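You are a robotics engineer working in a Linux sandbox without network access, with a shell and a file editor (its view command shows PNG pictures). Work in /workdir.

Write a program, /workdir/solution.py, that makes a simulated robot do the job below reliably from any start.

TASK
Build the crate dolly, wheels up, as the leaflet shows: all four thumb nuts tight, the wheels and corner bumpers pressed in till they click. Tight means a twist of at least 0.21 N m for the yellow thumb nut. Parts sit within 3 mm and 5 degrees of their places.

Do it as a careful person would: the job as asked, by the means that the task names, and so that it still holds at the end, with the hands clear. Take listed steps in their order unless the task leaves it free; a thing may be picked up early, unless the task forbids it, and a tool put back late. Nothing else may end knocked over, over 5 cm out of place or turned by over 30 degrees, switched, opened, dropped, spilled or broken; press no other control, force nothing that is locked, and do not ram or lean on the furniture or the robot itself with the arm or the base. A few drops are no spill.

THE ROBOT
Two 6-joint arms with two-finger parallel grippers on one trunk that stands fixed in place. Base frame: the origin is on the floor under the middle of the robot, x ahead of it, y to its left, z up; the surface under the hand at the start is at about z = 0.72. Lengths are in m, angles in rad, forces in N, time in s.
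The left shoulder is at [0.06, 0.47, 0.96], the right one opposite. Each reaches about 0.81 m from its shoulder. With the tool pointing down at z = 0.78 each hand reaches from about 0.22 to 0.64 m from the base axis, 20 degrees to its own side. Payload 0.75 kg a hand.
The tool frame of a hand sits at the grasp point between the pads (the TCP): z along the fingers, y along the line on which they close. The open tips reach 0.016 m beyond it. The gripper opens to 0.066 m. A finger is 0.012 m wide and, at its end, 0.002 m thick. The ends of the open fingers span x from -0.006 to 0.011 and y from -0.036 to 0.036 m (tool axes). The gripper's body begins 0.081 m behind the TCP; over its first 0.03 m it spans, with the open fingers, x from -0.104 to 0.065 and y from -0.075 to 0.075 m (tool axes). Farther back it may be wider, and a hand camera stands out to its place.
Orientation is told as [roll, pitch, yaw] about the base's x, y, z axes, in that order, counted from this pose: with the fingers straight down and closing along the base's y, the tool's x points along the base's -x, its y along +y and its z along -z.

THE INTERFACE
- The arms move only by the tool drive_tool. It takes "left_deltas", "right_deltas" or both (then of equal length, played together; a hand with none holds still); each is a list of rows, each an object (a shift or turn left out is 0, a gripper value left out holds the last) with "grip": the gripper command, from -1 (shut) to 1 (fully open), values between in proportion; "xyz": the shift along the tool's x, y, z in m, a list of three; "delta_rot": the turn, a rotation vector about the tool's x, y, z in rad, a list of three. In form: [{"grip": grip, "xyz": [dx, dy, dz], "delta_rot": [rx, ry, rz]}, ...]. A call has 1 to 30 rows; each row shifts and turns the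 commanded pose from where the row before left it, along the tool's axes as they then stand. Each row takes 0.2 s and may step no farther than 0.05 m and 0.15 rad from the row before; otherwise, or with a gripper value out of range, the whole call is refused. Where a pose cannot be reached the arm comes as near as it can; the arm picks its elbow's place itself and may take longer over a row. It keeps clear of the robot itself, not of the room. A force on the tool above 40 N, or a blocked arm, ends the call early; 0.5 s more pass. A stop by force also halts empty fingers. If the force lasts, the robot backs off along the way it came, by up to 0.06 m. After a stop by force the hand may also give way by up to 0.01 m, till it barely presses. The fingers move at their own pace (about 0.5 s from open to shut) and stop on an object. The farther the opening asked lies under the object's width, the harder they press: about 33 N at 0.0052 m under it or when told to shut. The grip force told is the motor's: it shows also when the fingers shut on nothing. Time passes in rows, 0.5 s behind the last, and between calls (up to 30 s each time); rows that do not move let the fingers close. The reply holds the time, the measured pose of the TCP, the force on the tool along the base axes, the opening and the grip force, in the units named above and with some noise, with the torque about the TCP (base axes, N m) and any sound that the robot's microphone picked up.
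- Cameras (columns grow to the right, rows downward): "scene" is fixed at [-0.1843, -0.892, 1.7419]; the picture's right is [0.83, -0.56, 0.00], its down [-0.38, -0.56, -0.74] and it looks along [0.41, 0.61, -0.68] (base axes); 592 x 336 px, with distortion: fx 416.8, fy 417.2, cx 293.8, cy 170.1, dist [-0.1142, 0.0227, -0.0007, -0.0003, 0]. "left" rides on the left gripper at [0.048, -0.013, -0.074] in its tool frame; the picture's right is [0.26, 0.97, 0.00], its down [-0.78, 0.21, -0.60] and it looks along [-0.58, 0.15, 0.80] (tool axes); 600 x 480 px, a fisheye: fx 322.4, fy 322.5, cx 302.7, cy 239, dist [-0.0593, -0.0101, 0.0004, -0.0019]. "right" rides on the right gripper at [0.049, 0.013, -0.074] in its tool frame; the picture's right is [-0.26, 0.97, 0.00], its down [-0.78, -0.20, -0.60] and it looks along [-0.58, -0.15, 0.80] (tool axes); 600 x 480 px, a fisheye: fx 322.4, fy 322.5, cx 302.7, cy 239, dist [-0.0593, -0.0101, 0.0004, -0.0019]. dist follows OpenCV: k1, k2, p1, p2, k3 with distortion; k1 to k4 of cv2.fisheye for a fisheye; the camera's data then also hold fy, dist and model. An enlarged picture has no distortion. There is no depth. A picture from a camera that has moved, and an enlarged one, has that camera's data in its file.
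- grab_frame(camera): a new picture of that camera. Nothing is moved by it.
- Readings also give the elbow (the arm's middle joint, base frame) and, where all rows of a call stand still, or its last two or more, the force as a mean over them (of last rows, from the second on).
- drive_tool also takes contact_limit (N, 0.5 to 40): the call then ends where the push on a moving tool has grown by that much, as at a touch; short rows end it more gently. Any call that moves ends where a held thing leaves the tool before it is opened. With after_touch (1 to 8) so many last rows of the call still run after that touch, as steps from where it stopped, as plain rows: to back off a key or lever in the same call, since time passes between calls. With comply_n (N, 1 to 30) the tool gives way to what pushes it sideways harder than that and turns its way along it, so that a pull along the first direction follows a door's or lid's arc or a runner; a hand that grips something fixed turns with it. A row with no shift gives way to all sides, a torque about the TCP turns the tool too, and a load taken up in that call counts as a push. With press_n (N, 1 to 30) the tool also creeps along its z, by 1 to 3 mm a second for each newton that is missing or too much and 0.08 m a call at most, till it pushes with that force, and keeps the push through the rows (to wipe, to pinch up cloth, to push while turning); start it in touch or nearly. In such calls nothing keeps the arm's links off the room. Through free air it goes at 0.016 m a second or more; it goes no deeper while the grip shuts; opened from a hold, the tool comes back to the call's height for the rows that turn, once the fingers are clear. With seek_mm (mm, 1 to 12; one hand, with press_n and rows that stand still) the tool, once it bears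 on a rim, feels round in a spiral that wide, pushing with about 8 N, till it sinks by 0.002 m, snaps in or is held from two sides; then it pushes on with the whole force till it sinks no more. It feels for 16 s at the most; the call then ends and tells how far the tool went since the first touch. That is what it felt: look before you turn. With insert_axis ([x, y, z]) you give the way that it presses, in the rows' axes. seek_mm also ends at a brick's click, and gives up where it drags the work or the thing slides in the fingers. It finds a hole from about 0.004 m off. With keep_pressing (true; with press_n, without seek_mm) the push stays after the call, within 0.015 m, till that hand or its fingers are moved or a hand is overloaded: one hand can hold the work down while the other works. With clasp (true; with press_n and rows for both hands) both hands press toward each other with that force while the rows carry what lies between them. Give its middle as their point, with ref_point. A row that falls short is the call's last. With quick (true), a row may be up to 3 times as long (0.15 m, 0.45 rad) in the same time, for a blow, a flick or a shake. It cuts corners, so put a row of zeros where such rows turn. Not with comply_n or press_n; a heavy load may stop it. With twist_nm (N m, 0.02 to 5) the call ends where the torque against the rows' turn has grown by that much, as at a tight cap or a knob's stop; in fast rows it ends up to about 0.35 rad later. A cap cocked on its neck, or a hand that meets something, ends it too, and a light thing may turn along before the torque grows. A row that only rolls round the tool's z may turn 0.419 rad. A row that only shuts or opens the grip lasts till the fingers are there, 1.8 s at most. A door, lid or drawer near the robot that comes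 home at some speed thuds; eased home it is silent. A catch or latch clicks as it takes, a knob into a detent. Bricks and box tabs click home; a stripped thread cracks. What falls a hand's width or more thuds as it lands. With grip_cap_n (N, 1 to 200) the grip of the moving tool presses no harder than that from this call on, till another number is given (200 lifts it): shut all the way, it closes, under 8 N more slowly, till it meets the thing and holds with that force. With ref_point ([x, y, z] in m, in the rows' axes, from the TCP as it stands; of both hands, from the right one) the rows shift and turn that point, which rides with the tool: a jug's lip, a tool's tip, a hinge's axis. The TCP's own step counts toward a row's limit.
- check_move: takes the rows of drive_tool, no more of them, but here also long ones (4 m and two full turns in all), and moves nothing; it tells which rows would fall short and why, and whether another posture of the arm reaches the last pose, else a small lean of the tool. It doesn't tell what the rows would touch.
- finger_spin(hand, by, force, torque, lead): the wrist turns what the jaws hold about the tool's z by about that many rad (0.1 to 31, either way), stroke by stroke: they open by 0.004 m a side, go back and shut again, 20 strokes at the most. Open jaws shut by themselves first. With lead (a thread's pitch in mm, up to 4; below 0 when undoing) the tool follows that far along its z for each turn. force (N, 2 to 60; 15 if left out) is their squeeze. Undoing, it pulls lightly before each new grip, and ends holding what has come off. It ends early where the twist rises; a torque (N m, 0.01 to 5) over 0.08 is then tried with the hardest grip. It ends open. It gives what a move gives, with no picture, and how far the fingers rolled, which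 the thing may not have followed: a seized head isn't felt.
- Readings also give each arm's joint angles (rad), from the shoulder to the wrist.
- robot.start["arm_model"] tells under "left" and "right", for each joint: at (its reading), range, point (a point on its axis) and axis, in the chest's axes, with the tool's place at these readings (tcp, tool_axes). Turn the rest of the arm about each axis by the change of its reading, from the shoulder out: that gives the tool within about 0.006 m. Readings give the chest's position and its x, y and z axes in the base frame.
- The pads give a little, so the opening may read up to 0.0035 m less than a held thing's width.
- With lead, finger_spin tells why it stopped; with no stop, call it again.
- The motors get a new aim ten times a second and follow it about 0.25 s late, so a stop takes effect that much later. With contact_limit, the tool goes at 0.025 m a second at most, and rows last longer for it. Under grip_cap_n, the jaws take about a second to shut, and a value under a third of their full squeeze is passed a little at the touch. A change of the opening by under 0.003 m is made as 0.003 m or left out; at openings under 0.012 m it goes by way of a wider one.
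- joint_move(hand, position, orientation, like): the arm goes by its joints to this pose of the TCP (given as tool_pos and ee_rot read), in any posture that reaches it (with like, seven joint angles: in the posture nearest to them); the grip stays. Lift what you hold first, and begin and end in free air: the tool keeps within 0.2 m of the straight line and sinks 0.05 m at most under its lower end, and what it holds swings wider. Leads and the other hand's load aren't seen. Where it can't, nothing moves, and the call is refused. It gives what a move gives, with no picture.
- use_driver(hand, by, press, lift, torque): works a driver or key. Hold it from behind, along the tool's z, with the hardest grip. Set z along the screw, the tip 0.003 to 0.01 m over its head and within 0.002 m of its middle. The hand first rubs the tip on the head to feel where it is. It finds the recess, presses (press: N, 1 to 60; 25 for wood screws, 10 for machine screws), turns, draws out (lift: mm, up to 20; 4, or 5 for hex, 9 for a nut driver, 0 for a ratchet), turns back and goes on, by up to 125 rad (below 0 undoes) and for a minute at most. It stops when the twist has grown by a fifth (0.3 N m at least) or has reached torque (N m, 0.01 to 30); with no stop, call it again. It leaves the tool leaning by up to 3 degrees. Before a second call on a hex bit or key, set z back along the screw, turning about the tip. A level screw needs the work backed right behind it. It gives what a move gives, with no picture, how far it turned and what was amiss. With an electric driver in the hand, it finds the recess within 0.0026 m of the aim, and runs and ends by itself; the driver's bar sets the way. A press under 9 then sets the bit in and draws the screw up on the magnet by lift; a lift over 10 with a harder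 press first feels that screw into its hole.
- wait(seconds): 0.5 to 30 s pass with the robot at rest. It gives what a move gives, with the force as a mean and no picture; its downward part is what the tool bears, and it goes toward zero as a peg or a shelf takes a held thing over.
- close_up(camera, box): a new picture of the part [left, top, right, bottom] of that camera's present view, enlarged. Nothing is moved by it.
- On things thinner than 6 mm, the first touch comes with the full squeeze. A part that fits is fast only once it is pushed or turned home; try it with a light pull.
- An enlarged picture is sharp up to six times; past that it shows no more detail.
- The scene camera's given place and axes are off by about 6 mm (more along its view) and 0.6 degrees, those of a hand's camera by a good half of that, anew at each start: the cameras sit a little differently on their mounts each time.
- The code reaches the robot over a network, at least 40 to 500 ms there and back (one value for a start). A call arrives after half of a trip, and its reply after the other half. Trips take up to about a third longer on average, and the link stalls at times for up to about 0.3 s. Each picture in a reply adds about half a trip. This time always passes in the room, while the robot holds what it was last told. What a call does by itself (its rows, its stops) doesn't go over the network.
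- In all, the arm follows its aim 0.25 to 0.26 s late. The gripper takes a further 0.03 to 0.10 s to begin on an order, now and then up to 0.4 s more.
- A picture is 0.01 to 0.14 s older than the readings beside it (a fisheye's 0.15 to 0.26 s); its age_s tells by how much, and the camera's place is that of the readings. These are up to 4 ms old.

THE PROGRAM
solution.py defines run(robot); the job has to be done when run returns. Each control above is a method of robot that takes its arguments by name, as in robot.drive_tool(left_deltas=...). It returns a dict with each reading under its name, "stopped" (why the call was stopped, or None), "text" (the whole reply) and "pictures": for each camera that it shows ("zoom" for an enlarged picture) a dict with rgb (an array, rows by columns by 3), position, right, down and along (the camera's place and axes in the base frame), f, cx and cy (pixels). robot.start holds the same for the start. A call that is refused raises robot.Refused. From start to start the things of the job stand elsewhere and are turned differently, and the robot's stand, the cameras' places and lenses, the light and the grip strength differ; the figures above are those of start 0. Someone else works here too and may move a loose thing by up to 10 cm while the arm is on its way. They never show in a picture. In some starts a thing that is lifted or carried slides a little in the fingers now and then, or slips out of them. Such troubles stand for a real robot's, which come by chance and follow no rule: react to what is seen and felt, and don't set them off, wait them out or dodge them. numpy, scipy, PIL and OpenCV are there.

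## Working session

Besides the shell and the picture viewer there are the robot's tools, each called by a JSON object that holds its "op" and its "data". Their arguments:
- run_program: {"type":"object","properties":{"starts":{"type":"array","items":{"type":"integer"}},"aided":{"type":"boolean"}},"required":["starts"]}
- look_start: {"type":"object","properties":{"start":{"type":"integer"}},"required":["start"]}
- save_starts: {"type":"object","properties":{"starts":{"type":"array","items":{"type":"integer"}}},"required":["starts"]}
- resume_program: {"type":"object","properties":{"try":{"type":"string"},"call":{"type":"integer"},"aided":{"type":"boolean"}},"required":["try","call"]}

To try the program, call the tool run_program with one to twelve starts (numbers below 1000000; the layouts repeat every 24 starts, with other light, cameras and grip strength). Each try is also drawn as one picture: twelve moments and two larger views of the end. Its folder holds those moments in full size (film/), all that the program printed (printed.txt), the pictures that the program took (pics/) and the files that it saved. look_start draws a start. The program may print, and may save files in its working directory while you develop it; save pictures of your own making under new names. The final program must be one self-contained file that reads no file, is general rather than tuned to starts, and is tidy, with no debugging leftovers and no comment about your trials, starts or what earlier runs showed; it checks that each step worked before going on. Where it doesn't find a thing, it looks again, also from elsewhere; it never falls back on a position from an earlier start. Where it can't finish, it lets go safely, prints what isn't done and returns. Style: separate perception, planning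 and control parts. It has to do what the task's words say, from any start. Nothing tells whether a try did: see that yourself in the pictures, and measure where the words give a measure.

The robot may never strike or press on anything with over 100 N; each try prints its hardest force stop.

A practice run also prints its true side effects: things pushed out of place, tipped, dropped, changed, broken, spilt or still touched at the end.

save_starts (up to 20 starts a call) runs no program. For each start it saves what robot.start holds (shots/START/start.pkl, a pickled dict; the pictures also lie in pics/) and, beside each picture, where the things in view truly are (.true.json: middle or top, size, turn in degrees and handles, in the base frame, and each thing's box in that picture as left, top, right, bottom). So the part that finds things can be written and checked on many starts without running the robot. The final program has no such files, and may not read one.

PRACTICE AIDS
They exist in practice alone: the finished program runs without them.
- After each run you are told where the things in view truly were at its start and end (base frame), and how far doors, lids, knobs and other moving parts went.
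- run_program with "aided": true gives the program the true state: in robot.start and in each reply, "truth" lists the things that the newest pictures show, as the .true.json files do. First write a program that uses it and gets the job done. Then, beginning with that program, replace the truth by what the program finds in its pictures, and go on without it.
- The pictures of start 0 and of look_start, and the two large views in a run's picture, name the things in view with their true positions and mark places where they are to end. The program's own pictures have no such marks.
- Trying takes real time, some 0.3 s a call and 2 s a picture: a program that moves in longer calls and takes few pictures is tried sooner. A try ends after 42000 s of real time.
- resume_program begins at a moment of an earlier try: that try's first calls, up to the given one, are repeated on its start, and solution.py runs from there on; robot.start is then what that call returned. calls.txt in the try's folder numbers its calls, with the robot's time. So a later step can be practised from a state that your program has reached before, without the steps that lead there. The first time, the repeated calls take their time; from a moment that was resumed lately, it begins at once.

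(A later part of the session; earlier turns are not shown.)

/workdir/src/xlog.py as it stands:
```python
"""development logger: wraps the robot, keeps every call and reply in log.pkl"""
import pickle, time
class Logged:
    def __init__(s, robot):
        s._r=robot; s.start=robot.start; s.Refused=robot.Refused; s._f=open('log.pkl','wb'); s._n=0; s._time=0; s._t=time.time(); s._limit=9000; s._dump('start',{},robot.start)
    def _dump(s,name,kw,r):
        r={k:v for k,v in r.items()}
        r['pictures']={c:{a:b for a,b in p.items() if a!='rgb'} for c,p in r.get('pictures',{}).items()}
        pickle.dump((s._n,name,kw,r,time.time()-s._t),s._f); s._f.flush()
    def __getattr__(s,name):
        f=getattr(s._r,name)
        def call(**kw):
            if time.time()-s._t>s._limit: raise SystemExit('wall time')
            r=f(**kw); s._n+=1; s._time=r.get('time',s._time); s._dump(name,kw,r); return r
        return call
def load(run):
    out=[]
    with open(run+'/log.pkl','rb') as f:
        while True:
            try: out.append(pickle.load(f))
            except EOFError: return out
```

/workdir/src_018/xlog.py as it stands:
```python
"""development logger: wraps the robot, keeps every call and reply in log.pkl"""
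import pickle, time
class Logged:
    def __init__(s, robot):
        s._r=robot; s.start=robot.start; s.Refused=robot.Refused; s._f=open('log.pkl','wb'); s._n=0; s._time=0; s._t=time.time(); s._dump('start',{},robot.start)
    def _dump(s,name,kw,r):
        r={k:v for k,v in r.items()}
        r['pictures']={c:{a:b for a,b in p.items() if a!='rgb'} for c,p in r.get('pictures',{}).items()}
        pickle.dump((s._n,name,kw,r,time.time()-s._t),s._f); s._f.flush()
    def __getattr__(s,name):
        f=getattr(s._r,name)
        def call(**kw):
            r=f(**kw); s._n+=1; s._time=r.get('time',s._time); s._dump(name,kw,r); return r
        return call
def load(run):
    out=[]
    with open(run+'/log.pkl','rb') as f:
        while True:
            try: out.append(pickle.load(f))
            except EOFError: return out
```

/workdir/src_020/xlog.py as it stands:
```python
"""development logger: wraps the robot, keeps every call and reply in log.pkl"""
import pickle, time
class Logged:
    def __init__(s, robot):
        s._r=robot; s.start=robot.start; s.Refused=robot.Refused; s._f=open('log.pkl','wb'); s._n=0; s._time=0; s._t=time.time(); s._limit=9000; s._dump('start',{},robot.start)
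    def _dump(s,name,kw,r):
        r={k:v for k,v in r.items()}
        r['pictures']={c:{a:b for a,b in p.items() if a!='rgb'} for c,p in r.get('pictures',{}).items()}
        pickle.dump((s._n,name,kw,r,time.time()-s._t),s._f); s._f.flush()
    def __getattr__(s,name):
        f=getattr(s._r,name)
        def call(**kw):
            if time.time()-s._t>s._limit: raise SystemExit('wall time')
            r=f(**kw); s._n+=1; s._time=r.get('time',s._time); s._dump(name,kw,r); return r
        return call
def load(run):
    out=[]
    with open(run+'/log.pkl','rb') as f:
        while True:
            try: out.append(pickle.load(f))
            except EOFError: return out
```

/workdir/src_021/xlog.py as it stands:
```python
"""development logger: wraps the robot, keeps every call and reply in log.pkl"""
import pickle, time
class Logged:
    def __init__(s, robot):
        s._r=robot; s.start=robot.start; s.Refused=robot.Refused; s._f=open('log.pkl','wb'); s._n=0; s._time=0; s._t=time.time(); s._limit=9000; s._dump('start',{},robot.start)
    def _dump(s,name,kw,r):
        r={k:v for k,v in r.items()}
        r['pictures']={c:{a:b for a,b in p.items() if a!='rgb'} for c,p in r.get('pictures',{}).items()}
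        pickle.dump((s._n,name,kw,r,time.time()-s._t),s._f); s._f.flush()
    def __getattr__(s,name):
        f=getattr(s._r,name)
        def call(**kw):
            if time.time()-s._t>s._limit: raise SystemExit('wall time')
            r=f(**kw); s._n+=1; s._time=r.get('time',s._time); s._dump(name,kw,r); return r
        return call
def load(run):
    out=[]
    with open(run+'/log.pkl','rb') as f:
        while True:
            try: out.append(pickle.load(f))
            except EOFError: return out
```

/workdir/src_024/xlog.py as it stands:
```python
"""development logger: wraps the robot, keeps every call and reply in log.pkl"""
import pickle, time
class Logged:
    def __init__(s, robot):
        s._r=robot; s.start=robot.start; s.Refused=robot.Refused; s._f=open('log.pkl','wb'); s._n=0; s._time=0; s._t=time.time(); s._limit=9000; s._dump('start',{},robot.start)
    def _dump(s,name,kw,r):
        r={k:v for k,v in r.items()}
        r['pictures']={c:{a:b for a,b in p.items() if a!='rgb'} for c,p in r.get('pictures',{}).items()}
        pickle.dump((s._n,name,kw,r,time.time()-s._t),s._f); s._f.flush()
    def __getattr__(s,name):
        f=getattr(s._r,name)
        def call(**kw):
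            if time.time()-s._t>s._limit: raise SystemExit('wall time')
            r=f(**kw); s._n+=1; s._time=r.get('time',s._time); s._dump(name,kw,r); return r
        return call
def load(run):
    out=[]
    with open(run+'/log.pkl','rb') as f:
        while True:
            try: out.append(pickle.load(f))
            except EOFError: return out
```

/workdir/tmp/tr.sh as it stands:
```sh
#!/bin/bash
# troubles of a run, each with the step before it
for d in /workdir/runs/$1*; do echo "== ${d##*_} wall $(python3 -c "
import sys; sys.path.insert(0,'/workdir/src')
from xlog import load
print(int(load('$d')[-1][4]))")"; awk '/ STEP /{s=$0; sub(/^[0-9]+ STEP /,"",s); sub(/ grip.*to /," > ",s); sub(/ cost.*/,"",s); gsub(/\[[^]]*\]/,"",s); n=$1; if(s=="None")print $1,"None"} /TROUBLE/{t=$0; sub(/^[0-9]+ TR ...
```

```bash
cd /workdir; bash tmp/tr.sh 024
```

```text
== start84 wall 4672
36 SEARCH wheel 0
1052-1065 carry left wheel  > near left | the wheel cannot be put there as it is hel
== start85 wall 4699
1217-1250 carry right bumper  > near right | something is in the way of the hand 
== start86 wall 4762
1296-1331 carry right bumper  > near right | something is in the way of the hand 
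== start87 wall 4373
982-1004 carry right bumper  > far right | the deck is not where it was 
1054-1111 carry left bumper  > far left | the far left bumper does not go on 
1219-1223 carry left bumper  > near left | the bumper lies otherwise than it seemed 
== start88 wall 483
71-82 carry right brace  > ('deck', array( | S:the held thing left the tool; the comman
82 SEARCH brace 0
158 None
162-174 carry right brace  > ('deck', array( | the fingers did not close on the brace 
174-183 carry right brace  > ('deck', array( | something is in the way of the hand 
183-194 carry right brace  > ('deck', array( | the fingers did not close on the brace 
194-205 carry right brace  > ('deck', array( | the fingers did not close on the brace 
205-215 carry right brace  > ('deck', array( | the fingers did not close on the brace 
215-224 carry right brace  > ('deck', array( | the fingers did not close on the brace 
224-233 carry right brace  > ('deck', array( | the fingers did not close on the brace 
233-242 carry right brace  > ('deck', array( | the fingers did not close on the brace 
242-253 carry right brace  > ('deck', array( | the fingers did not close on the brace 
253-263 carry right brace  > ('deck', array( | the fingers did not close on the brace 
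263-275 carry right brace  > ('deck', array( | the fingers did not close on the brace 
== start89 wall 5575
== start90 wall 1181
36 SEARCH fork 0
281-284 Nudge(cost=np.float64(7.0), hand=<p1 | S:the force on the tool passed its limit a
284-286 Nudge(cost=np.float64(7.0), hand=<p1 | S:the force on the tool passed its limit a
286-288 Nudge(cost=np.float64(7.0), hand=<p1 | S:the force on the tool passed its limit a
288-290 Nudge(cost=np.float64(7.0), hand=<p1 | S:the force on the tool passed its limit a
290-292 Nudge(cost=np.float64(7.0), hand=<p1 | S:the force on the tool passed its limit a
292-294 Nudge(cost=np.float64(7.0), hand=<p1 | S:the arm was blocked (hand on something o
294 None
294-296 None | S:the arm was blocked; the commanded pose 
296 None
330 SEARCH fork 0
296-333 None | S:the force on the tool passed its limit a
333 SEARCH fork 1
296-335  | S:the force on the tool passed its limit a
335 SEARCH fork 2
296-337  | S:the arm was blocked (hand on something o
337 SEARCH fork 3
296-339  | S:the force on the tool passed its limit a
372 None
398 None
434 SEARCH fork 0
398-437 None | S:the force on the tool passed its limit a
== start91 wall 4002
228-233 carry right fork  > near right | the fork is no longer there 
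233 SEARCH fork 0
== start92 wall 4907
== start93 wall 3432
67-79 carry left wheel  > ('mat', array()) | S:the held thing left the tool; the comman
79 SEARCH wheel 0
121-133 carry left fork  > ('mat', array()) | S:the held thing left the tool; the comman
133 SEARCH fork 0
142 FORGET wheel [647.8 294.1 745.4]
144 FORGET wheel [373.3 216.  744.3]
178 SEARCH wheel 0
181 SEARCH wheel 0
290 SEARCH fork 1
336 SEARCH fork 2
380 SEARCH fork 3
513 None
513 None
548 SEARCH fork 0
591 SEARCH fork 1
635 SEARCH fork 2
679 SEARCH fork 3
723 SEARCH wheel 0
757 None
784 None
820 SEARCH fork 0
863 SEARCH fork 1
907 SEARCH fork 2
951 SEARCH fork 3
995 SEARCH wheel 0
1031 None
1059 None
1095 SEARCH fork 0
1138 SEARCH fork 1
1182 SEARCH fork 2
1226 SEARCH fork 3
1270 SEARCH nut 0
1287 SEARCH wheel 0
1321 None
== start94 wall 4791
281-284 carry right fork  > near right | the fork is no longer there 
284 SEARCH fork 0
== start95 wall 4371
1151-1182 Shift(station=(0.04, 0.0), pitch=8) | S:the held thing left the tool; the comman
```

```bash
cd /workdir; cat src/p10_job.py; cat src/p8_plan.py
```

```text
from p9_work import *
from devlog import checkpoint  #D
from contextlib import suppress
# ======================================================================
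# The job
# ======================================================================

class Scout(Skill):
    """Looks over the table from above."""

    PLACES = [(0.02, 0.12), (None, 0.10), (None, 0.30), (None, 0.50),
              (0.04, 0.50), (0.02, 0.30), (0.17, 0.30), (0.18, 0.50)]

    def points(self, side):
        """Points to look at on one side: over the mat, beside it, and along the table's front."""
        x, y = self.world.mat[:2, 3]
        sign = 1 if side == "left" else -1
        return [np.array([TABLE_LOW[0] + 0.1 if ahead is None else x + ahead, y + sign * aside, MAT_TOP])
                for ahead, aside in self.PLACES]

    def view(self, point, kinds=KINDS[1:], thorough=False, away=0.24, swing=0.0):
        """Scan the table round a point, with the hand on that side if it can see there."""
        nearer = self.rig.hands["left" if point[1] > self.world.mat[1, 3] else "right"]
        for hand in (nearer, nearer.other):
            tool = viewpoint(hand, point, away, swing)
            if tool is not None:
                hand.grip(FULL_WIDTH)
                self.mover.travel(hand, tool)
                self.sight.scan(self.sight.look(hand), kinds, thorough)
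                return

    def survey(self):
        for side in ("right", "left"):
            for point in self.points(side):
                with suppress(Trouble):
                    self.view(point)

    def search(self, kind, attempt):
        """Look for missing parts, first where one was seen last, and each time from another side."""
        on_deck = [self.world.deck[:3, 3] + (0.06 * sx, 0.1 * sy, 0) for sx, sy in CORNERS]
        points = self.points("left") + self.points("right") + on_deck
        last = self.world.last_seen.get(kind)
        if last is not None:
            last = np.r_[last[:2], MAT_TOP]
            points = [last] + sorted(points, key=lambda point: distance(point, last))
        missing = self.world.missing(kind)
        for point in points:
            self.view(point, [kind], True, (0.22, 0.19, 0.26)[attempt % 3], (0.0, 0.9, -0.9)[attempt % 3])
            if self.world.missing(kind) < missing:
                return True
        return False

    def find_deck(self):
        """Look for the deck from above: near where it was, and then wherever its colour shows."""
        views = [View(self.rig.robot.grab_frame(camera="scene")["pictures"]["scene"])]
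        self.world.deck_found = True
        for side, hand in self.rig.hands.items():
            self.mover.travel(hand, viewpoint(hand, self.points(side)[0], 0.3))
            views.append(self.sight.take(hand))
            self.sight.anchor(views[-1], "mat")
            if self.sight.regain_deck(views[-1], self.world.deck):
                return
        deck = find_deck(views)
        resting = self.world.mat @ resting_deck((inverse(self.world.mat) @ deck)[:2, 3])
        guess = twisted(resting, np.r_[0, 0, 0, 0, 0, turn_vector(deck @ inverse(resting))[2]])
        if not self.sight.regain_deck(views[-1], guess):
            raise Trouble("the deck does not show")


class Job:
    MOST_STEPS, MOST_TROUBLES, MOST_IMPASSES = 150, 40, 6

    def __init__(self, robot):
        self.rig = Rig(robot)
        self.world = World(self.rig.belief)
        self.sight = Sight(self.rig, self.world)
        self.mover = Mover(self.rig, self.world)
        self.planner = Planner(self.rig.hands, self.world)
        self.scout, self.carrying, self.nudging, self.screwing, self.pressing, self.shifting = (
            skill(self.rig, self.world, self.sight, self.mover)
            for skill in (Scout, Carrying, Nudging, Screwing, Pressing, Shifting))
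        self.searches = Counter()
        self.troubles = self.unloadings = 0

    def begin(self):
        self.sight.place_deck_and_mat(self.rig.robot.start["pictures"])
        for hand in self.rig.hands.values():
            hand.restart()
        self.scout.survey()

    def build(self):
        for _ in range(self.MOST_STEPS):
            if not self.world.stages() or self.troubles >= self.MOST_TROUBLES:
                return
            checkpoint(self)  #D
            step = None
            try:
                if self.tidy_up() or self.find_missing():
                    continue
                step, self.unloadings = self.planner.next_step(self.world.stages()), 0
                note("STEP", describe(step))  #D
                if step:
                    self.planner.nudges += isinstance(step, Nudge)
                    self.skill_for(step).run(step)
                    self.planner.impasses *= not getattr(step, "seat", None)
                elif self.planner.impasses < self.MOST_IMPASSES:
                    self.reconsider()
                else:
                    return
            except (Trouble, ValueError) as trouble:  #D
            #R except (Trouble, ValueError):
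                note("TROUBLE", trouble, "" if isinstance(trouble, Trouble) else __import__("traceback").format_exc())  #D
                self.troubles += 1
                if step:
                    self.planner.blame(step)

    def skill_for(self, step):
        if isinstance(step, Fasten):
            return self.screwing if step.seat.kind == "nut" else self.pressing
        return {Carry: self.carrying, Nudge: self.nudging, Shift: self.shifting}[type(step)]

    def reconsider(self):
        """With no step in sight: look anew, in turn at the parts that are needed and at the whole table."""
        self.planner.relent()
        if self.planner.impasses % 2:
            for part in self.world.loose():
                part.score *= 0.8
            for part in self.world.loose(self.world.stages()[0][0].kind):
                self.scout.view(np.r_[self.world.frame(part)[:2, 3], MAT_TOP], [part.kind], True, 0.2)
        else:
            for part in self.world.loose():
                self.world.forget(part)
            self.searches.clear()
            self.scout.survey()

    def tidy_up(self):
        """Deal with what a failed step has left: a lost load, a lost deck, a load that is still held."""
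        for hand in self.rig.hands.values():
            if hand.load and not hand.holds_load():
                self.world.lose(hand.load)
                hand.load = None
                return True
        if not self.world.deck_found:
            self.scout.find_deck()
            return True
        for hand in self.rig.hands.values():
            if hand.load:
                self.unload(hand)
                return True
        return False

    def unload(self, hand):
        """Put the load down at a free spot; failing that twice, just where it is."""
        self.unloadings += 1
        step = self.planner.spot_for_load(hand) if self.unloadings < 3 else None
        if step:
            self.carrying.put_down(hand, step.spot)
        else:
            self.carrying.abandon(hand)

    def find_missing(self):
        """Look for parts that are not accounted for; for those of later steps only once."""
        needed = self.world.stages()[0][0].kind
        for kind in KINDS:
            if self.world.missing(kind) > 0 and self.searches[kind] < (4 if kind == needed else 1):
                note("SEARCH", kind, self.searches[kind])  #D
                self.searches[kind] += 1
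                if self.scout.search(kind, self.searches[kind] - 1):
                    self.searches[kind] = 0
                return True
        return False

    def finish(self):
        """Let go of what is still held, take the hands clear, and tell what is left to do."""
        for hand in self.rig.hands.values():
            with suppress(Trouble):
                if hand.load:
                    self.carrying.abandon(hand)
                self.mover.park(hand)
        undone = [str(seat) for seat in self.world.seats if not seat.done]
        silent = [str(seat) for seat in self.world.seats if seat.silent_presses >= Pressing.MOST_PRESSES]
        print("Not done: " + ", ".join(undone) if undone else "The dolly is built.")
        if silent:
            print("Pressed with full force, but not heard to click: " + ", ".join(silent))


def describe(step):  #D
    if isinstance(step, Carry):  #D
        return "carry %s %s %s grip %d cost %.1f to %s" % (step.hand.side, step.part.kind, step.part.local[:3, 3] * 1000, GRIPS[step.part.kind].index(step.grip), step.cost, step.seat.name if step.seat else (step.spot.carrier, step.spot.local[:3, 3] * 1000))  #D
    return "fasten %s %s %s cost %.1f" % (step.hand.side, step.seat.kind, step.seat.name, step.cost) if isinstance(step, Fasten) else str(step)  #D


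def run(robot):
    cv2.setNumThreads(1)
    job = Job(robot)
    try:
        job.begin()
        job.build()
    finally:
        job.finish()
from p7_room import *
from p5_hand import *
from collections import Counter, namedtuple
# ======================================================================
# Planning: poses and ways for the hands
# ======================================================================

HOVER = 45 * MM
LONGEST = 0.597
MOST_ROLL = {"brace": 0.65, "nut": 0.4}


def strain(chain, tools, slack=0.0):
    """How awkward each pose is for the arm; endless where the arm cannot take it."""
    q, stretch = chain.solve(tools), chain.stretch(tools)
    lean = np.arccos(np.clip(-tools[..., 2, 2], -1, 1))
    cost = ((lean / (30 * DEG)) ** 2 + 0.5 * q[..., 3] ** 2 + 1.5 * ramp(stretch, 0.575, LONGEST)
            + ramp(stretch, 0.26, 0.18) + ramp(np.abs(q[..., 5]), 2.2, 2.9)
            + ramp(q[..., 4], 0.6, 0.3) + ramp(q[..., 4], 1.9, 2.1))
    hovering = np.linalg.norm(chain.wrist(tools) + HOVER * EZ, axis=-1)
    possible = (chain.allows(q, 0.06 - 12 * slack) & (np.maximum(stretch, hovering - 3 * MM) < LONGEST + slack)
                & (np.abs(q[..., 3]) < 1.7 + 25 * slack) & (lean < 66 * DEG + 25 * slack))
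    return np.where(possible, cost, np.inf)


def pose_costs(hand, kind, tools, fingers, relief, slack=0.0):
    """The cost of coming straight down to each of these poses; the slack eases the limits."""
    level = np.abs(tools[..., 2, 1]) < MOST_ROLL.get(kind, 0.25) + 20 * slack
    costs = np.where(level, strain(hand.chain, tools, slack), np.inf)
    left = np.isfinite(costs)
    gaps = relief.gaps(tools[left], BODY_POINTS[hand.side], Relief.WIDE)
    costs[left] += np.where(gaps < 9 * MM - 1.5 * slack, np.inf, 2 * ramp(gaps, 22 * MM, 9 * MM))
    left = np.isfinite(costs)
    costs[left] += relief.crowding(tools[left], fingers, 0.5 * MM - slack)
    return costs


def grip_costs(hand, kind, frame, relief, grips=None, slack=0.0, turns=SYMMETRIES):
    """For a part at this pose: the cost of each grip (rows) in each turn about the part (columns)."""
    grips = grips or GRIPS[kind]
    tools = frame @ turns[kind] @ np.array([grip.tool for grip in grips])[:, None]
    costs = np.empty(tools.shape[:2])
    for width in {grip.width for grip in grips}:
        rows = [k for k, grip in enumerate(grips) if grip.width == width]
        costs[rows] = pose_costs(hand, kind, tools[rows], grips[rows[0]].fingers, relief, slack)
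    return costs + [[grip.cost] for grip in grips]


def within_reach(chain, tool):
    """The pose, drawn towards the shoulder if it is too far out."""
    return shifted(tool, -unit(chain.wrist(tool)) * max(0, chain.stretch(tool) - LONGEST - 3 * MM))


def hand_points(hand):
    """In the tool's axes: points on the hand and on what it holds."""
    load = [carry(hand.load.local, PART_POINTS[hand.load.kind])] if hand.load else []
    return np.vstack([finger_points(hand.width), BODY_POINTS[hand.side], *load])


def route(hand, start, goal, relief):
    """Poses that take the hand and its load from start to goal, no higher than they must be; or None."""
    chain = hand.chain
    first, last = chain.solve(start), chain.solve(goal)
    count = math.ceil(max(np.abs(last - first).max() / 0.11, np.linalg.norm(goal[:3, 3] - start[:3, 3]) / 0.03, 1))
    shares = np.linspace(0, 1, count + 1)
    points, margin = hand_points(hand), 28 * MM if hand.load and hand.load.kind == "brace" else 14 * MM
    for bow in (0, 0.06, 0.12, -0.06):
        tools = np.array([chain.forward(first + share * (last - first)) for share in shares])
        tools[:, :3, 3] = np.linspace(start[:3, 3], goal[:3, 3], count + 1)
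        tools[:, 0, 3] -= bow * np.sin(math.pi * shares)
        lacks = np.maximum(margin - relief.gaps(tools, points, Relief.WIDE), 0)
        rises = [lacks[max(0, k - 2):k + 3].max() for k in range(count + 1)]
        tools = [within_reach(chain, shifted(tool, rise * EZ)) for tool, rise in zip(tools, rises)]
        tools = [*line(start, tools[0], 0.02)[:-1], *tools, *line(tools[-1], goal, 0.015)]
        q = chain.solve(np.array(tools))
        if max(rises) < 0.16 and chain.allows(q, -0.05).all() and np.abs(np.diff(q, axis=0)).max() < 0.5:
            return tools


def viewpoint(hand, point, distance=0.24, swing=0.0):
    """A pose from which the hand's camera has the point in plain view; or None."""
    away = point - hand.chain.shoulder
    for pitch in range(0, 41, 10):
        tool = tool_pose((0.5 * math.atan2(away[1], away[0]) + swing) / DEG, pitch)
        tool[:3, 3] = point - tool[:3, :3] @ (distance * about_y(-20 * DEG)[:, 2] + hand.mount[:3, 3])
        if hand.chain.stretch(tool) < 0.59 and hand.chain.allows(hand.chain.solve(tool), 0.1):
            return tool


# ======================================================================
# Planning: where the deck stands while the hands work on it
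# ======================================================================

BLOCK_EDGE = BLOCK_X + BLOCK_HALF[0]
HOME = tuple(DECK_HOME[:2, 3])
NEAR_STATION = 12 * MM
STATIONS = [(x * MM, y * MM) for x in (40, 18, -50, -72, -94, -135) for y in range(-55, 56, 11)]


def lifted_deck(station, tilt):
    """On the mat: the deck's pose with its near edge raised."""
    return pose((station[0] + DECK_HALF[0], station[1], 0), about_y(tilt)) @ pose((-DECK_HALF[0], 0, DECK_THICKNESS))


def resting_deck(station):
    """On the mat: the deck lies flat, or with its near part on the braces' blocks, or wholly on them."""
    if station[0] < BLOCK_EDGE:
        return pose((*station, BLOCK_HEIGHT + SLAB))
    rise = (BLOCK_HEIGHT + SLAB - DECK_THICKNESS) * (station[0] - DECK_HALF[0] < BLOCK_EDGE)
    return lifted_deck(station, rise / (station[0] + DECK_HALF[0] - BLOCK_EDGE))


def clearances(points, start, end, extent):
    """How far the deck stays from these points of the mat, at each moment of its way between two stations."""
    offsets = points[:, None, :2] - np.linspace(start, end, 12)
    return np.maximum(extent[0] - offsets, offsets - extent[1]).max(-1).min(0)


def peg_hold(hand, pitch):
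    """On the deck: the tool round the near peg on its side."""
    return tool_pose(0, pitch, (-PEG_X, math.copysign(PEG_Y, hand.chain.shoulder[1]), 2 * MM))
< truncated lines 322-466 >
...f seat and seat.kind == "brace" else picks
        totals = picks.min(1) + puts
        best = totals.argmin()
        return Carry(totals[best] + 2 * ramp(part.score, 0.7, 0.4), hand, part, GRIPS[part.kind][best],
                     picks[best].argmin(), seat, spot)

    def free_spots(self, kind, spots, relief, way):
        """Of these spots, those with room for such a part, off this way of the deck."""
        def cost(spot):
            points = carry(spot.local, PART_POINTS[kind])[:, :2]
            if spot.carrier == "deck":
                return max(0, (np.abs(points) - DECK_HALF).max()) / (30 * MM)
            fits = (np.abs(points) < MAT_HALF - 4 * MM).all() and clearances(points, *way, extent).min() > 25 * MM
            return 1.0 * (spot.plain and kind == "wheel") if fits else np.inf

        extent, points = self.extent(), PART_POINTS[kind]
        spots = [spot for spot in spots if cost(spot) < np.inf]
        frames = np.array([self.world.carrier_frame(spot.carrier) @ spot.local for spot in spots]).reshape(-1, 4, 4)
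        costs = relief.crowding(frames, points, (-3 if kind == "wheel" else -0.7) * MM) + [*map(cost, spots)]
        costs += 4 * (relief.gaps(frames, points, Relief.WIDE) < -5 * MM) * [spot.carrier == "mat" for spot in spots]
        return [(spot, frame, cost) for spot, frame, cost in zip(spots, frames, costs) if cost < np.inf]

    def put_down(self, part, relief, onward, way):
        """The best carry to a free spot, counting what comes after; or else a step that turns the part over."""
        if part.kind == "fork" and part.local[2, 2] < 0.5:
            return self.nudge(part, relief)
        return (self.carry_to_spot(part, SPOTS[part.kind], 48 if part.kind == "fork" else 12, relief, onward, way)
                or self.carry_to_spot(part, SIDE_SPOTS.get(part.kind, ()), 64, relief, onward, way))

    def carry_to_spot(self, part, spots, count, relief, onward, way):
        spots, steps, known = self.free_spots(part.kind, spots, relief, way), [], {}
        for hand in self.hands.values():
            picks = self.pick_costs(hand, part, relief)
            for k in self.promising(hand, spots, count) if picks.min() < np.inf else ():
                spot, frame, crowding = spots[k]
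                if k not in known:
                    known[k] = {h: grip_costs(h, part.kind, frame, relief).min(1) for h in self.hands.values()}
                steps.append(self.carry(hand, part, picks, known[k][hand] + crowding + onward(known[k]), spot=spot))
        return cheapest(steps)

    def promising(self, hand, spots, count):
        """The special spots, and of the plain ones some in easy reach of this hand and some between the hands."""
        places = np.array([frame[:2, 3] for _, frame, _ in spots]).reshape(-1, 2)
        crowding = 0.1 * np.array([cost for _, _, cost in spots])
        reaches = {h: np.linalg.norm(places - h.chain.shoulder[:2], axis=1) for h in self.hands.values()}
        return {*(k for k, (spot, _, _) in enumerate(spots) if not spot.plain),
                *np.argsort(np.abs(reaches[hand] - 0.42) + crowding)[:count],
                *np.argsort(np.max(list(reaches.values()), axis=0) + crowding)[:count // 2]}

    def nudge(self, part, relief):
        """A push with the shut fingers that tips a fork over which lies on its side or on its cheeks."""
        frame, steps = self.world.frame(part), []
        if abs(frame[2, 0]) > 0.7:
            pushes = [((math.copysign(9.3, frame[2, 0]), -32, 3), -frame[:3, 2])]
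        else:
            pushes = [((16.3 * side, -10, 7), -side * frame[:3, 0]) for side in (1, -1)]
        for point, way in pushes if self.nudges < self.MOST_NUDGES else ():
            tips = carry(frame, millimetres(point)) + np.outer((-9 * MM, 22 * MM), unit(way * (1, 1, 0)))
            tools = np.array([[tool_pose(yaw, pitch, end) for end in tips]
                              for yaw in range(0, 360, 20) for pitch in range(0, 41, 10)])
            for hand in self.hands.values():
                costs = pose_costs(hand, "fork", tools, finger_points(0), relief).sum(1)
                costs += 5 * (Relief(self.world).gaps(tools[:, 0], finger_points(0), Relief.TIGHT) < 0)
                start, end = inverse(frame) @ tools[costs.argmin()]
                steps.append(Nudge(2 * self.EXTRA_CARRY + costs.min(), hand, part, start, end))
        return cheapest(steps)

    def spot_for_load(self, hand):
        """The nearest spot at which the hand can put down what it holds, as it holds it; or None."""
        relief, part = Relief(self.world), hand.load
        grips = [Grip(inverse(part.local), hand.width)]
        for spots in (SPOTS[part.kind], SIDE_SPOTS.get(part.kind, ())):
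            step = cheapest(Carry(grip_costs(hand, part.kind, frame, relief, grips).min() + crowding
                                  + 5 * distance(frame[:3, 3], hand.tool[:3, 3]), hand, part, grips[0], 0, None, spot)
                            for spot, frame, crowding in self.free_spots(part.kind, spots, relief, (self.station,) * 2))
            if step:
                return step

    def put_away(self, part, way):
        def onward(costs):
            return 0.5 * min(cost.min() for cost in costs.values()) if part.kind != "brace" else 0

        return self.put_down(part, Relief(self.world, [part]), onward, way)

    def robbery(self, part, seat):
        """The cost of taking a part across the deck from a side that needs it."""
        side = np.sign(part.local[1, 3])
        needed = sum(other.kind == part.kind and not other.part and other.local[1, 3] * side > 0
                     for other in self.world.seats)
        spare = sum(other.local[1, 3] * side > 0 for other in self.world.loose(part.kind)) - needed
        return 1.5 * self.EXTRA_CARRY * (part.carrier == "mat" and seat.local[1, 3] * side < 0 and spare < 1)

    def bring(self, parts, seats):
        """The best carry of one of these parts towards one of these seats: straight there, or by way of a new grip."""
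        options = []
        for part in parts:
            relief = Relief(self.world, [part])
            puts = {hand: {seat: self.seat_costs(hand, seat, relief) for seat in seats} for hand in self.hands.values()}
            steps = []
            for hand in self.hands.values():
                picks = self.pick_costs(hand, part, relief)
                steps += [self.carry(hand, part, picks, costs + self.robbery(part, seat), seat)
                          for seat, costs in puts[hand].items()]
            onward = {hand: np.min([costs + self.robbery(part, seat) for seat, costs in puts[hand].items()], axis=0)
                      for hand in puts}
            options.append((part, relief, onward, cheapest(steps)))
        direct = cheapest(option[3] for option in options)
        if direct and direct.cost < 2 * self.EXTRA_CARRY:
            return direct
        return cheapest([direct] + [self.put_down(
            part, relief, lambda costs: self.EXTRA_CARRY + min((costs[h] + puts[h]).min() for h in puts),
            (self.station,) * 2) for part, relief, puts, _ in options if part.regrips < self.MOST_REGRIPS])

    def spin(self, hand, seat):
        """Turning a nut, best with the other hand on a peg that is far enough from it."""
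        costs = strain(hand.chain, self.world.deck @ seat.local @ SPINNING_POSES)
        apart = seat.local[1, 3] * hand.chain.shoulder[1] > 0
        pitch = peg_pitch([hand.other], [self.world.deck]) if apart and self.failures[seat, hand] < 2 else None
        return Fasten(costs.min() + (pitch is None) + self.failures[seat, hand], hand, seat, None, pitch)

    def press(self, hand, seat):
        """Pressing a part home, best so that the push does not load the weak joint of the forearm."""
        poses, fingers = PRESSING_POSES[seat.kind], finger_points(PRESS_OPENINGS[seat.kind])
        tools = self.world.deck @ pose(seat.local[:3, 3]) @ poses
        costs = pose_costs(hand, seat.kind, tools, fingers, Relief(self.world, [seat.part]))
        for k in np.flatnonzero(np.isfinite(costs)):
            costs[k] += (hand.chain.jacobian(hand.chain.solve(tools[k]))[2, 3] / 0.015) ** 2
        return Fasten(costs.min() + self.failures[seat, hand], hand, seat, poses[costs.argmin()], None)

    def fasten(self, seat):
        return cheapest((self.spin if seat.kind == "nut" else self.press)(hand, seat) for hand in self.hands.values())

    def blocks(self, part, seat):
        """Whether a loose part lies on a seat or close to it."""
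        points = carry(self.world.deck @ seat.local, PART_POINTS[seat.kind])
        return part.carrier == "deck" and self.world.body(part).distance(points).min() < 4 * MM

    def work(self, seats):
        """The best step on these seats with the deck where it is; what lies in their way goes first."""
        empty = [seat for seat in seats if not seat.part]
        for part in self.world.loose():
            if any(self.blocks(part, seat) for seat in seats) and part.regrips < self.MOST_REGRIPS:
                step = empty and part.kind == empty[0].kind and self.bring([part], empty)
                step = step or self.put_away(part, (self.station,) * 2)
                if step and step.cost < self.HOPELESS:
                    return step
        step = cheapest(self.fasten(seat) for seat in seats if seat.part)
        return step or (self.bring(self.world.loose(empty[0].kind), empty) if empty else None)

    def extent(self):
        """The corners of the deck with the loose parts that ride on it."""
        points = np.vstack([-DECK_HALF, DECK_HALF, *(carry(part.local, PART_POINTS[part.kind])[:, :2]
                                                     for part in self.world.loose() if part.carrier == "deck")])
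        return points.min(0), points.max(0)

    def in_the_way(self, station):
        """The parts on the mat that the deck would come too close to, and those that it would take out of reach."""
        def hinders(part):
            if part.carrier == "deck":
                return self.reaches(part, self.station) and not self.reaches(part, station)
            gaps = clearances(carry(part.local, PART_POINTS[part.kind]), self.station, station, extent)
            return gaps.min() < min(14 * MM, gaps[0] - 1 * MM)

        extent = self.extent()
        return [part for part in self.world.loose() if hinders(part)]

    def shifting_pitch(self, station):
        return peg_pitch(self.hands.values(), (self.world.deck, self.world.mat @ resting_deck(station)))

    def worth(self, station, stages):
        """How much of the job can be done in its order at this station, less what it takes to get there."""
        worth = -2.0 * len(self.in_the_way(station)) - 6 * np.abs(np.subtract(station, HOME)).sum()
        for seats in stages:
            costs = np.array([unease(self.hands, seat, self.world.mat, station) for seat in seats])
            worth += np.maximum(3 - costs, 0).sum()
            if costs.max() > self.EASY:
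                break
        return worth

    def shift(self, station, parts):
        """The next step that takes the deck to this station, with these parts in its way."""
        self.target = station
        if not parts:
            return Shift(station, self.shifting_pitch(station))
        if all(part.regrips < self.MOST_REGRIPS for part in parts):
            return cheapest(self.put_away(part, (self.station, station)) for part in parts)

    def reaches(self, part, station):
        """Whether a hand can get at a part that rides on the deck, with the deck at this station."""
        frame = self.world.mat @ resting_deck(station) @ part.local
        tools = frame @ SYMMETRIES[part.kind][:, None] @ np.array([grip.tool for grip in GRIPS[part.kind]])
        return any(np.isfinite(strain(hand.chain, tools)[np.abs(tools[..., 2, 1]) < 0.25]).any()
                   for hand in self.hands.values())

    def can_shift(self, station):
        return distance(station, self.station) > NEAR_STATION and self.shifting_pitch(station) is not None

    def move_deck(self, stages, helps):
        """The next step that takes the deck to the best of the stations that help; or None."""
        stations = [station for station in STATIONS
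                    if self.failures[station,] < 2 and helps(station) and self.can_shift(station)]
        stuck = {part for part in self.world.loose() if part.regrips >= self.MOST_REGRIPS}
        for station in sorted(stations, key=lambda station: -self.worth(station, stages)):
            parts = self.in_the_way(station)
            step = stuck.isdisjoint(parts) and self.shift(station, parts)
            if step:
                return step
            stuck.update(parts if stuck.isdisjoint(parts) else ())
        self.target = None

    def make_room(self, kind):
        """A step that takes a close neighbour away from a part of this kind; or None."""
        def crowds(other, part):
            points = carry(self.world.frame(part), PART_POINTS[kind])
            return other is not part and self.world.body(other).distance(points).min() < 25 * MM

        return cheapest(self.put_away(other, (self.station,) * 2) for other in self.world.loose()
                        if any(crowds(other, part) for part in self.world.loose(kind)))

    def improvise(self, stages):
        """Once for each impasse: change something, so that a step may open up."""
        def serves(station):
            return any(unease(self.hands, seat, self.world.mat, station) < self.EASY for seat in stages[0])

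        if self.may_improvise:
            self.may_improvise = False
            return self.impasses % 2 == 0 and self.make_room(stages[0][0].kind) or self.move_deck(stages, serves)

    def next_step(self, stages):
        """The next step towards the open seats, given stage by stage; or None if there is none."""
        def eases_work(station):
            return any(unease(self.hands, seat, self.world.mat, station) < min(self.EASY - 0.2, cost - 0.4)
                       for seat, cost in costs.items())

        def fetches_part(station):
            return any(self.reaches(part, station) and not self.reaches(part, self.station)
                       for part in self.world.loose(stages[0][0].kind) if part.carrier == "deck")

        step = self.target and self.can_shift(self.target) and self.shift(self.target, self.in_the_way(self.target))
        if step:
            return step
        self.target = None
        costs = {seat: unease(self.hands, seat, self.world.mat, self.station) for seat in stages[0]}
        return (self.work([seat for seat in stages[0] if costs[seat] < self.EASY])
                or self.move_deck(stages, eases_work)
                or self.work([seat for seat in stages[0] if costs[seat] < np.inf])
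                or self.move_deck(stages, fetches_part)
                or self.improvise(stages))
```

```bash
cd /workdir; sed -n 122,272p src/p8_plan.py
```

```text
def clear_of_trunk(hand, tool):
    x, _, z = carry(tool, BODY_POINTS[hand.side]).T
    return np.maximum(x - TRUNK_FRONT, z - TRUNK_TOP).min() > 6 * MM


def peg_pitch(hands, decks):
    """A pitch with which these hands can hold their pegs with the deck at these poses; or None."""
    for pitch in (8, 0, -8, -15, -22):
        tools = [(hand, deck @ peg_hold(hand, pitch)) for hand in hands for deck in decks]
        if all(clear_of_trunk(hand, tool) and strain(hand.chain, tool, 2 * MM) < np.inf for hand, tool in tools):
            return pitch


def unease(hands, seat, mat, station):
    """How hard the work on a seat is with the deck at this station."""
    if seat.is_handle:
        return 0.0 if distance(station, HOME) < NEAR_STATION else np.inf
    deck = mat @ resting_deck(station)
    tools = deck @ seat.local @ PLAIN_GRIPS[seat.kind]
    cost = min(strain(hand.chain, tools).min() + 1.5 * (seat.local[1, 3] * hand.chain.shoulder[1] < 0)
               for hand in hands.values())
    if seat.kind == "nut":
        tools = deck @ seat.local @ SPINNING_POSES
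        cost = 0.5 * min(cost, 1.5) + min(strain(hand.chain, tools).min() for hand in hands.values())
    overhang = BLOCK_EDGE - station[0] - seat.local[0, 3]
    if overhang > 0.055:
        return np.inf if seat.kind in ("nut", "wheel") else cost + 0.4
    return 0.7 * cost + 0.3 * (overhang > 0.01) if seat.kind == "wheel" else cost


# ======================================================================
# Planning: the next step of the job
# ======================================================================

Carry = namedtuple("Carry", "cost hand part grip turn seat spot")
Fasten = namedtuple("Fasten", "cost hand seat tool peg_pitch")
Nudge = namedtuple("Nudge", "cost hand part start end")
Shift = namedtuple("Shift", "station pitch")
Spot = namedtuple("Spot", "carrier local plain", defaults=[False])

PRESS_OPENINGS = {"wheel": 22 * MM, "bumper": 0.0}


def spinning_pose(yaw):
    """From the nut's underside: the pads round the nut, and the middle of the wrist on its axis."""
    return tool_pose(yaw, math.asin(TIP_MIDDLE / (Chain.HAND + TIP)) / DEG, (0, 0, 5.5 * MM))


def pressing_poses(kind):
    """From the part's origin, in the deck's axes: the fingertips' lowest corners on its top."""
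    top = BUMPER_HEIGHT if kind == "bumper" else math.sqrt(WHEEL_RADIUS ** 2 - (PRESS_OPENINGS[kind] / 2) ** 2)
    yaws = range(0, 360, 10) if kind == "bumper" else [base + yaw for base in (0, 180) for yaw in range(-30, 31, 10)]
    tools = [(tool_pose(yaw, pitch, (0, 0, top)), pitch) for yaw in yaws for pitch in range(-24, 49, 6)]
    return np.array([shifted(tool, -4.9 * MM * np.sign(pitch) * tool[:3, 0]) for tool, pitch in tools])


def make_spots(kind):
    """Places where a part may be put down for a while; the plain ones lie in a grid on the mat."""
    if kind == "brace":
        return ([Spot("deck", pose(millimetres((-12, y, 4)))) for y in (-90, -65, -40, 0, 40, 65, 90)]
                + [Spot("deck", pose(millimetres((-116, 0, 0))))]
                + [Spot("mat", pose(millimetres((0, y, 0)), about_z(math.pi / 2))) for y in (-385, -245, 245, 385)])
    spots = [Spot("mat", pose((x * MM, y * MM, AXLE_REACH * (kind == "wheel")), about_z(yaw * DEG)), True)
             for x in range(-140, 141, 40) for y in range(-385, 386, 55)
             for yaw in range(0, 360, 45 if kind == "fork" else 360)]
    if kind == "wheel":
        spots += [Spot("mat", pose((*middle, WHEEL_RADIUS), about_z(math.pi / 2) @ Z_TO_X)) for middle in CHOCKS]
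        return spots + [Spot("deck", pose((-14 * MM, y * MM, WHEEL_RADIUS), Z_TO_X)) for y in (-60, -20, 20, 60)]
    if kind == "fork":
        return spots + [Spot("deck", pose(millimetres((-14, y, 4)), about_z(yaw)))
                        for y in (-100, -50, 0, 50, 100) for yaw in (0, math.pi)]
    return spots + [Spot("deck", pose(millimetres((-109, y, 0)))) for y in (-75, -25, 25, 75)]


def side_spots(kind, radius):
    """Places where a round part may stand on its rim, halfway through being turned over."""
    return [Spot("mat", pose((x * MM, y * MM, radius), about_z(yaw * DEG) @ Z_TO_X) @ pose(-MIDDLES[kind]), True)
            for x in (-110, -30, 50) for y in range(-385, 386, 55) for yaw in range(0, 360, 45)]


SPOTS = {kind: make_spots(kind) for kind in KINDS}
SIDE_SPOTS = {"nut": side_spots("nut", 14.7 * MM), "bumper": side_spots("bumper", 18 * MM)}
SPINNING_POSES = np.array([spinning_pose(yaw) for yaw in range(0, 360, 30)])
PRESSING_POSES = {kind: pressing_poses(kind) for kind in PRESS_OPENINGS}


def cheapest(steps):
    return min((step for step in steps if step and step.cost < np.inf), key=lambda step: step.cost, default=None)


class Planner:
    """Chooses each step anew from the state of the world; what has failed before costs more."""

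    EXTRA_CARRY, SKEWED, EASY, HOPELESS = 3.5, 5.0, 1.8, 16.0
    MOST_REGRIPS, MOST_NUDGES = 4, 6

    def __init__(self, hands, world):
        self.hands, self.world = hands, world
        self.failures = Counter()
        self.target, self.nudges, self.impasses, self.may_improvise = None, 0, 0, False

    @property
    def slack(self):
        return min(self.impasses, 3) * MM

    def relent(self):
        """With no step in sight: forgive what has failed, and allow grips with less room."""
        self.impasses += 1
        self.may_improvise = self.impasses > 1
        self.failures.clear()
        for part in self.world.loose():
            part.regrips = 0

    def blame(self, step):
        if isinstance(step, Carry):
            row = GRIPS[step.part.kind].index(step.grip)
            self.failures.update([(step.part, row), (step.part, row, step.turn), (step.seat, row)])
        elif isinstance(step, Fasten):
            self.failures[step.seat, step.hand] += 1
        elif isinstance(step, Shift):
            self.failures[step.station,] += 1
            self.target = None

    @property
    def station(self):
        return tuple((inverse(self.world.mat) @ self.world.deck)[:2, 3])

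    def pick_costs(self, hand, part, relief):
        costs = grip_costs(hand, part.kind, self.world.frame(part), relief, slack=self.slack, turns=PICK_TURNS)
        costs[:, len(SYMMETRIES[part.kind]):] += self.SKEWED
        for key, count in self.failures.items():
            if key[0] is part:
                costs[key[1:]] += count
        return costs

    def seat_costs(self, hand, seat, relief):
        """The cost of each grip at this seat; far seats go first, as parts on the near ones would be in the way."""
        costs = grip_costs(hand, seat.kind, self.world.deck @ seat.local, relief, slack=self.slack).min(1)
        costs += (seat.local[0, 3] < 0) * (3 if seat.kind == "wheel" else 1)
        return costs + [self.failures[seat, row] for row in range(len(costs))]

    def carry(self, hand, part, picks, puts, seat=None, spot=None):
        picks = picks[:, :len(SYMMETRIES["brace"])] if seat and seat.kind == "brace" else picks
        totals = picks.min(1) + puts
        best = totals.argmin()
        return Carry(totals[best] + 2 * ramp(part.score, 0.7, 0.4), hand, part, GRIPS[part.kind][best],
                     picks[best].argmin(), seat, spot)

    def free_spots(self, kind, spots, relief, way):
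```

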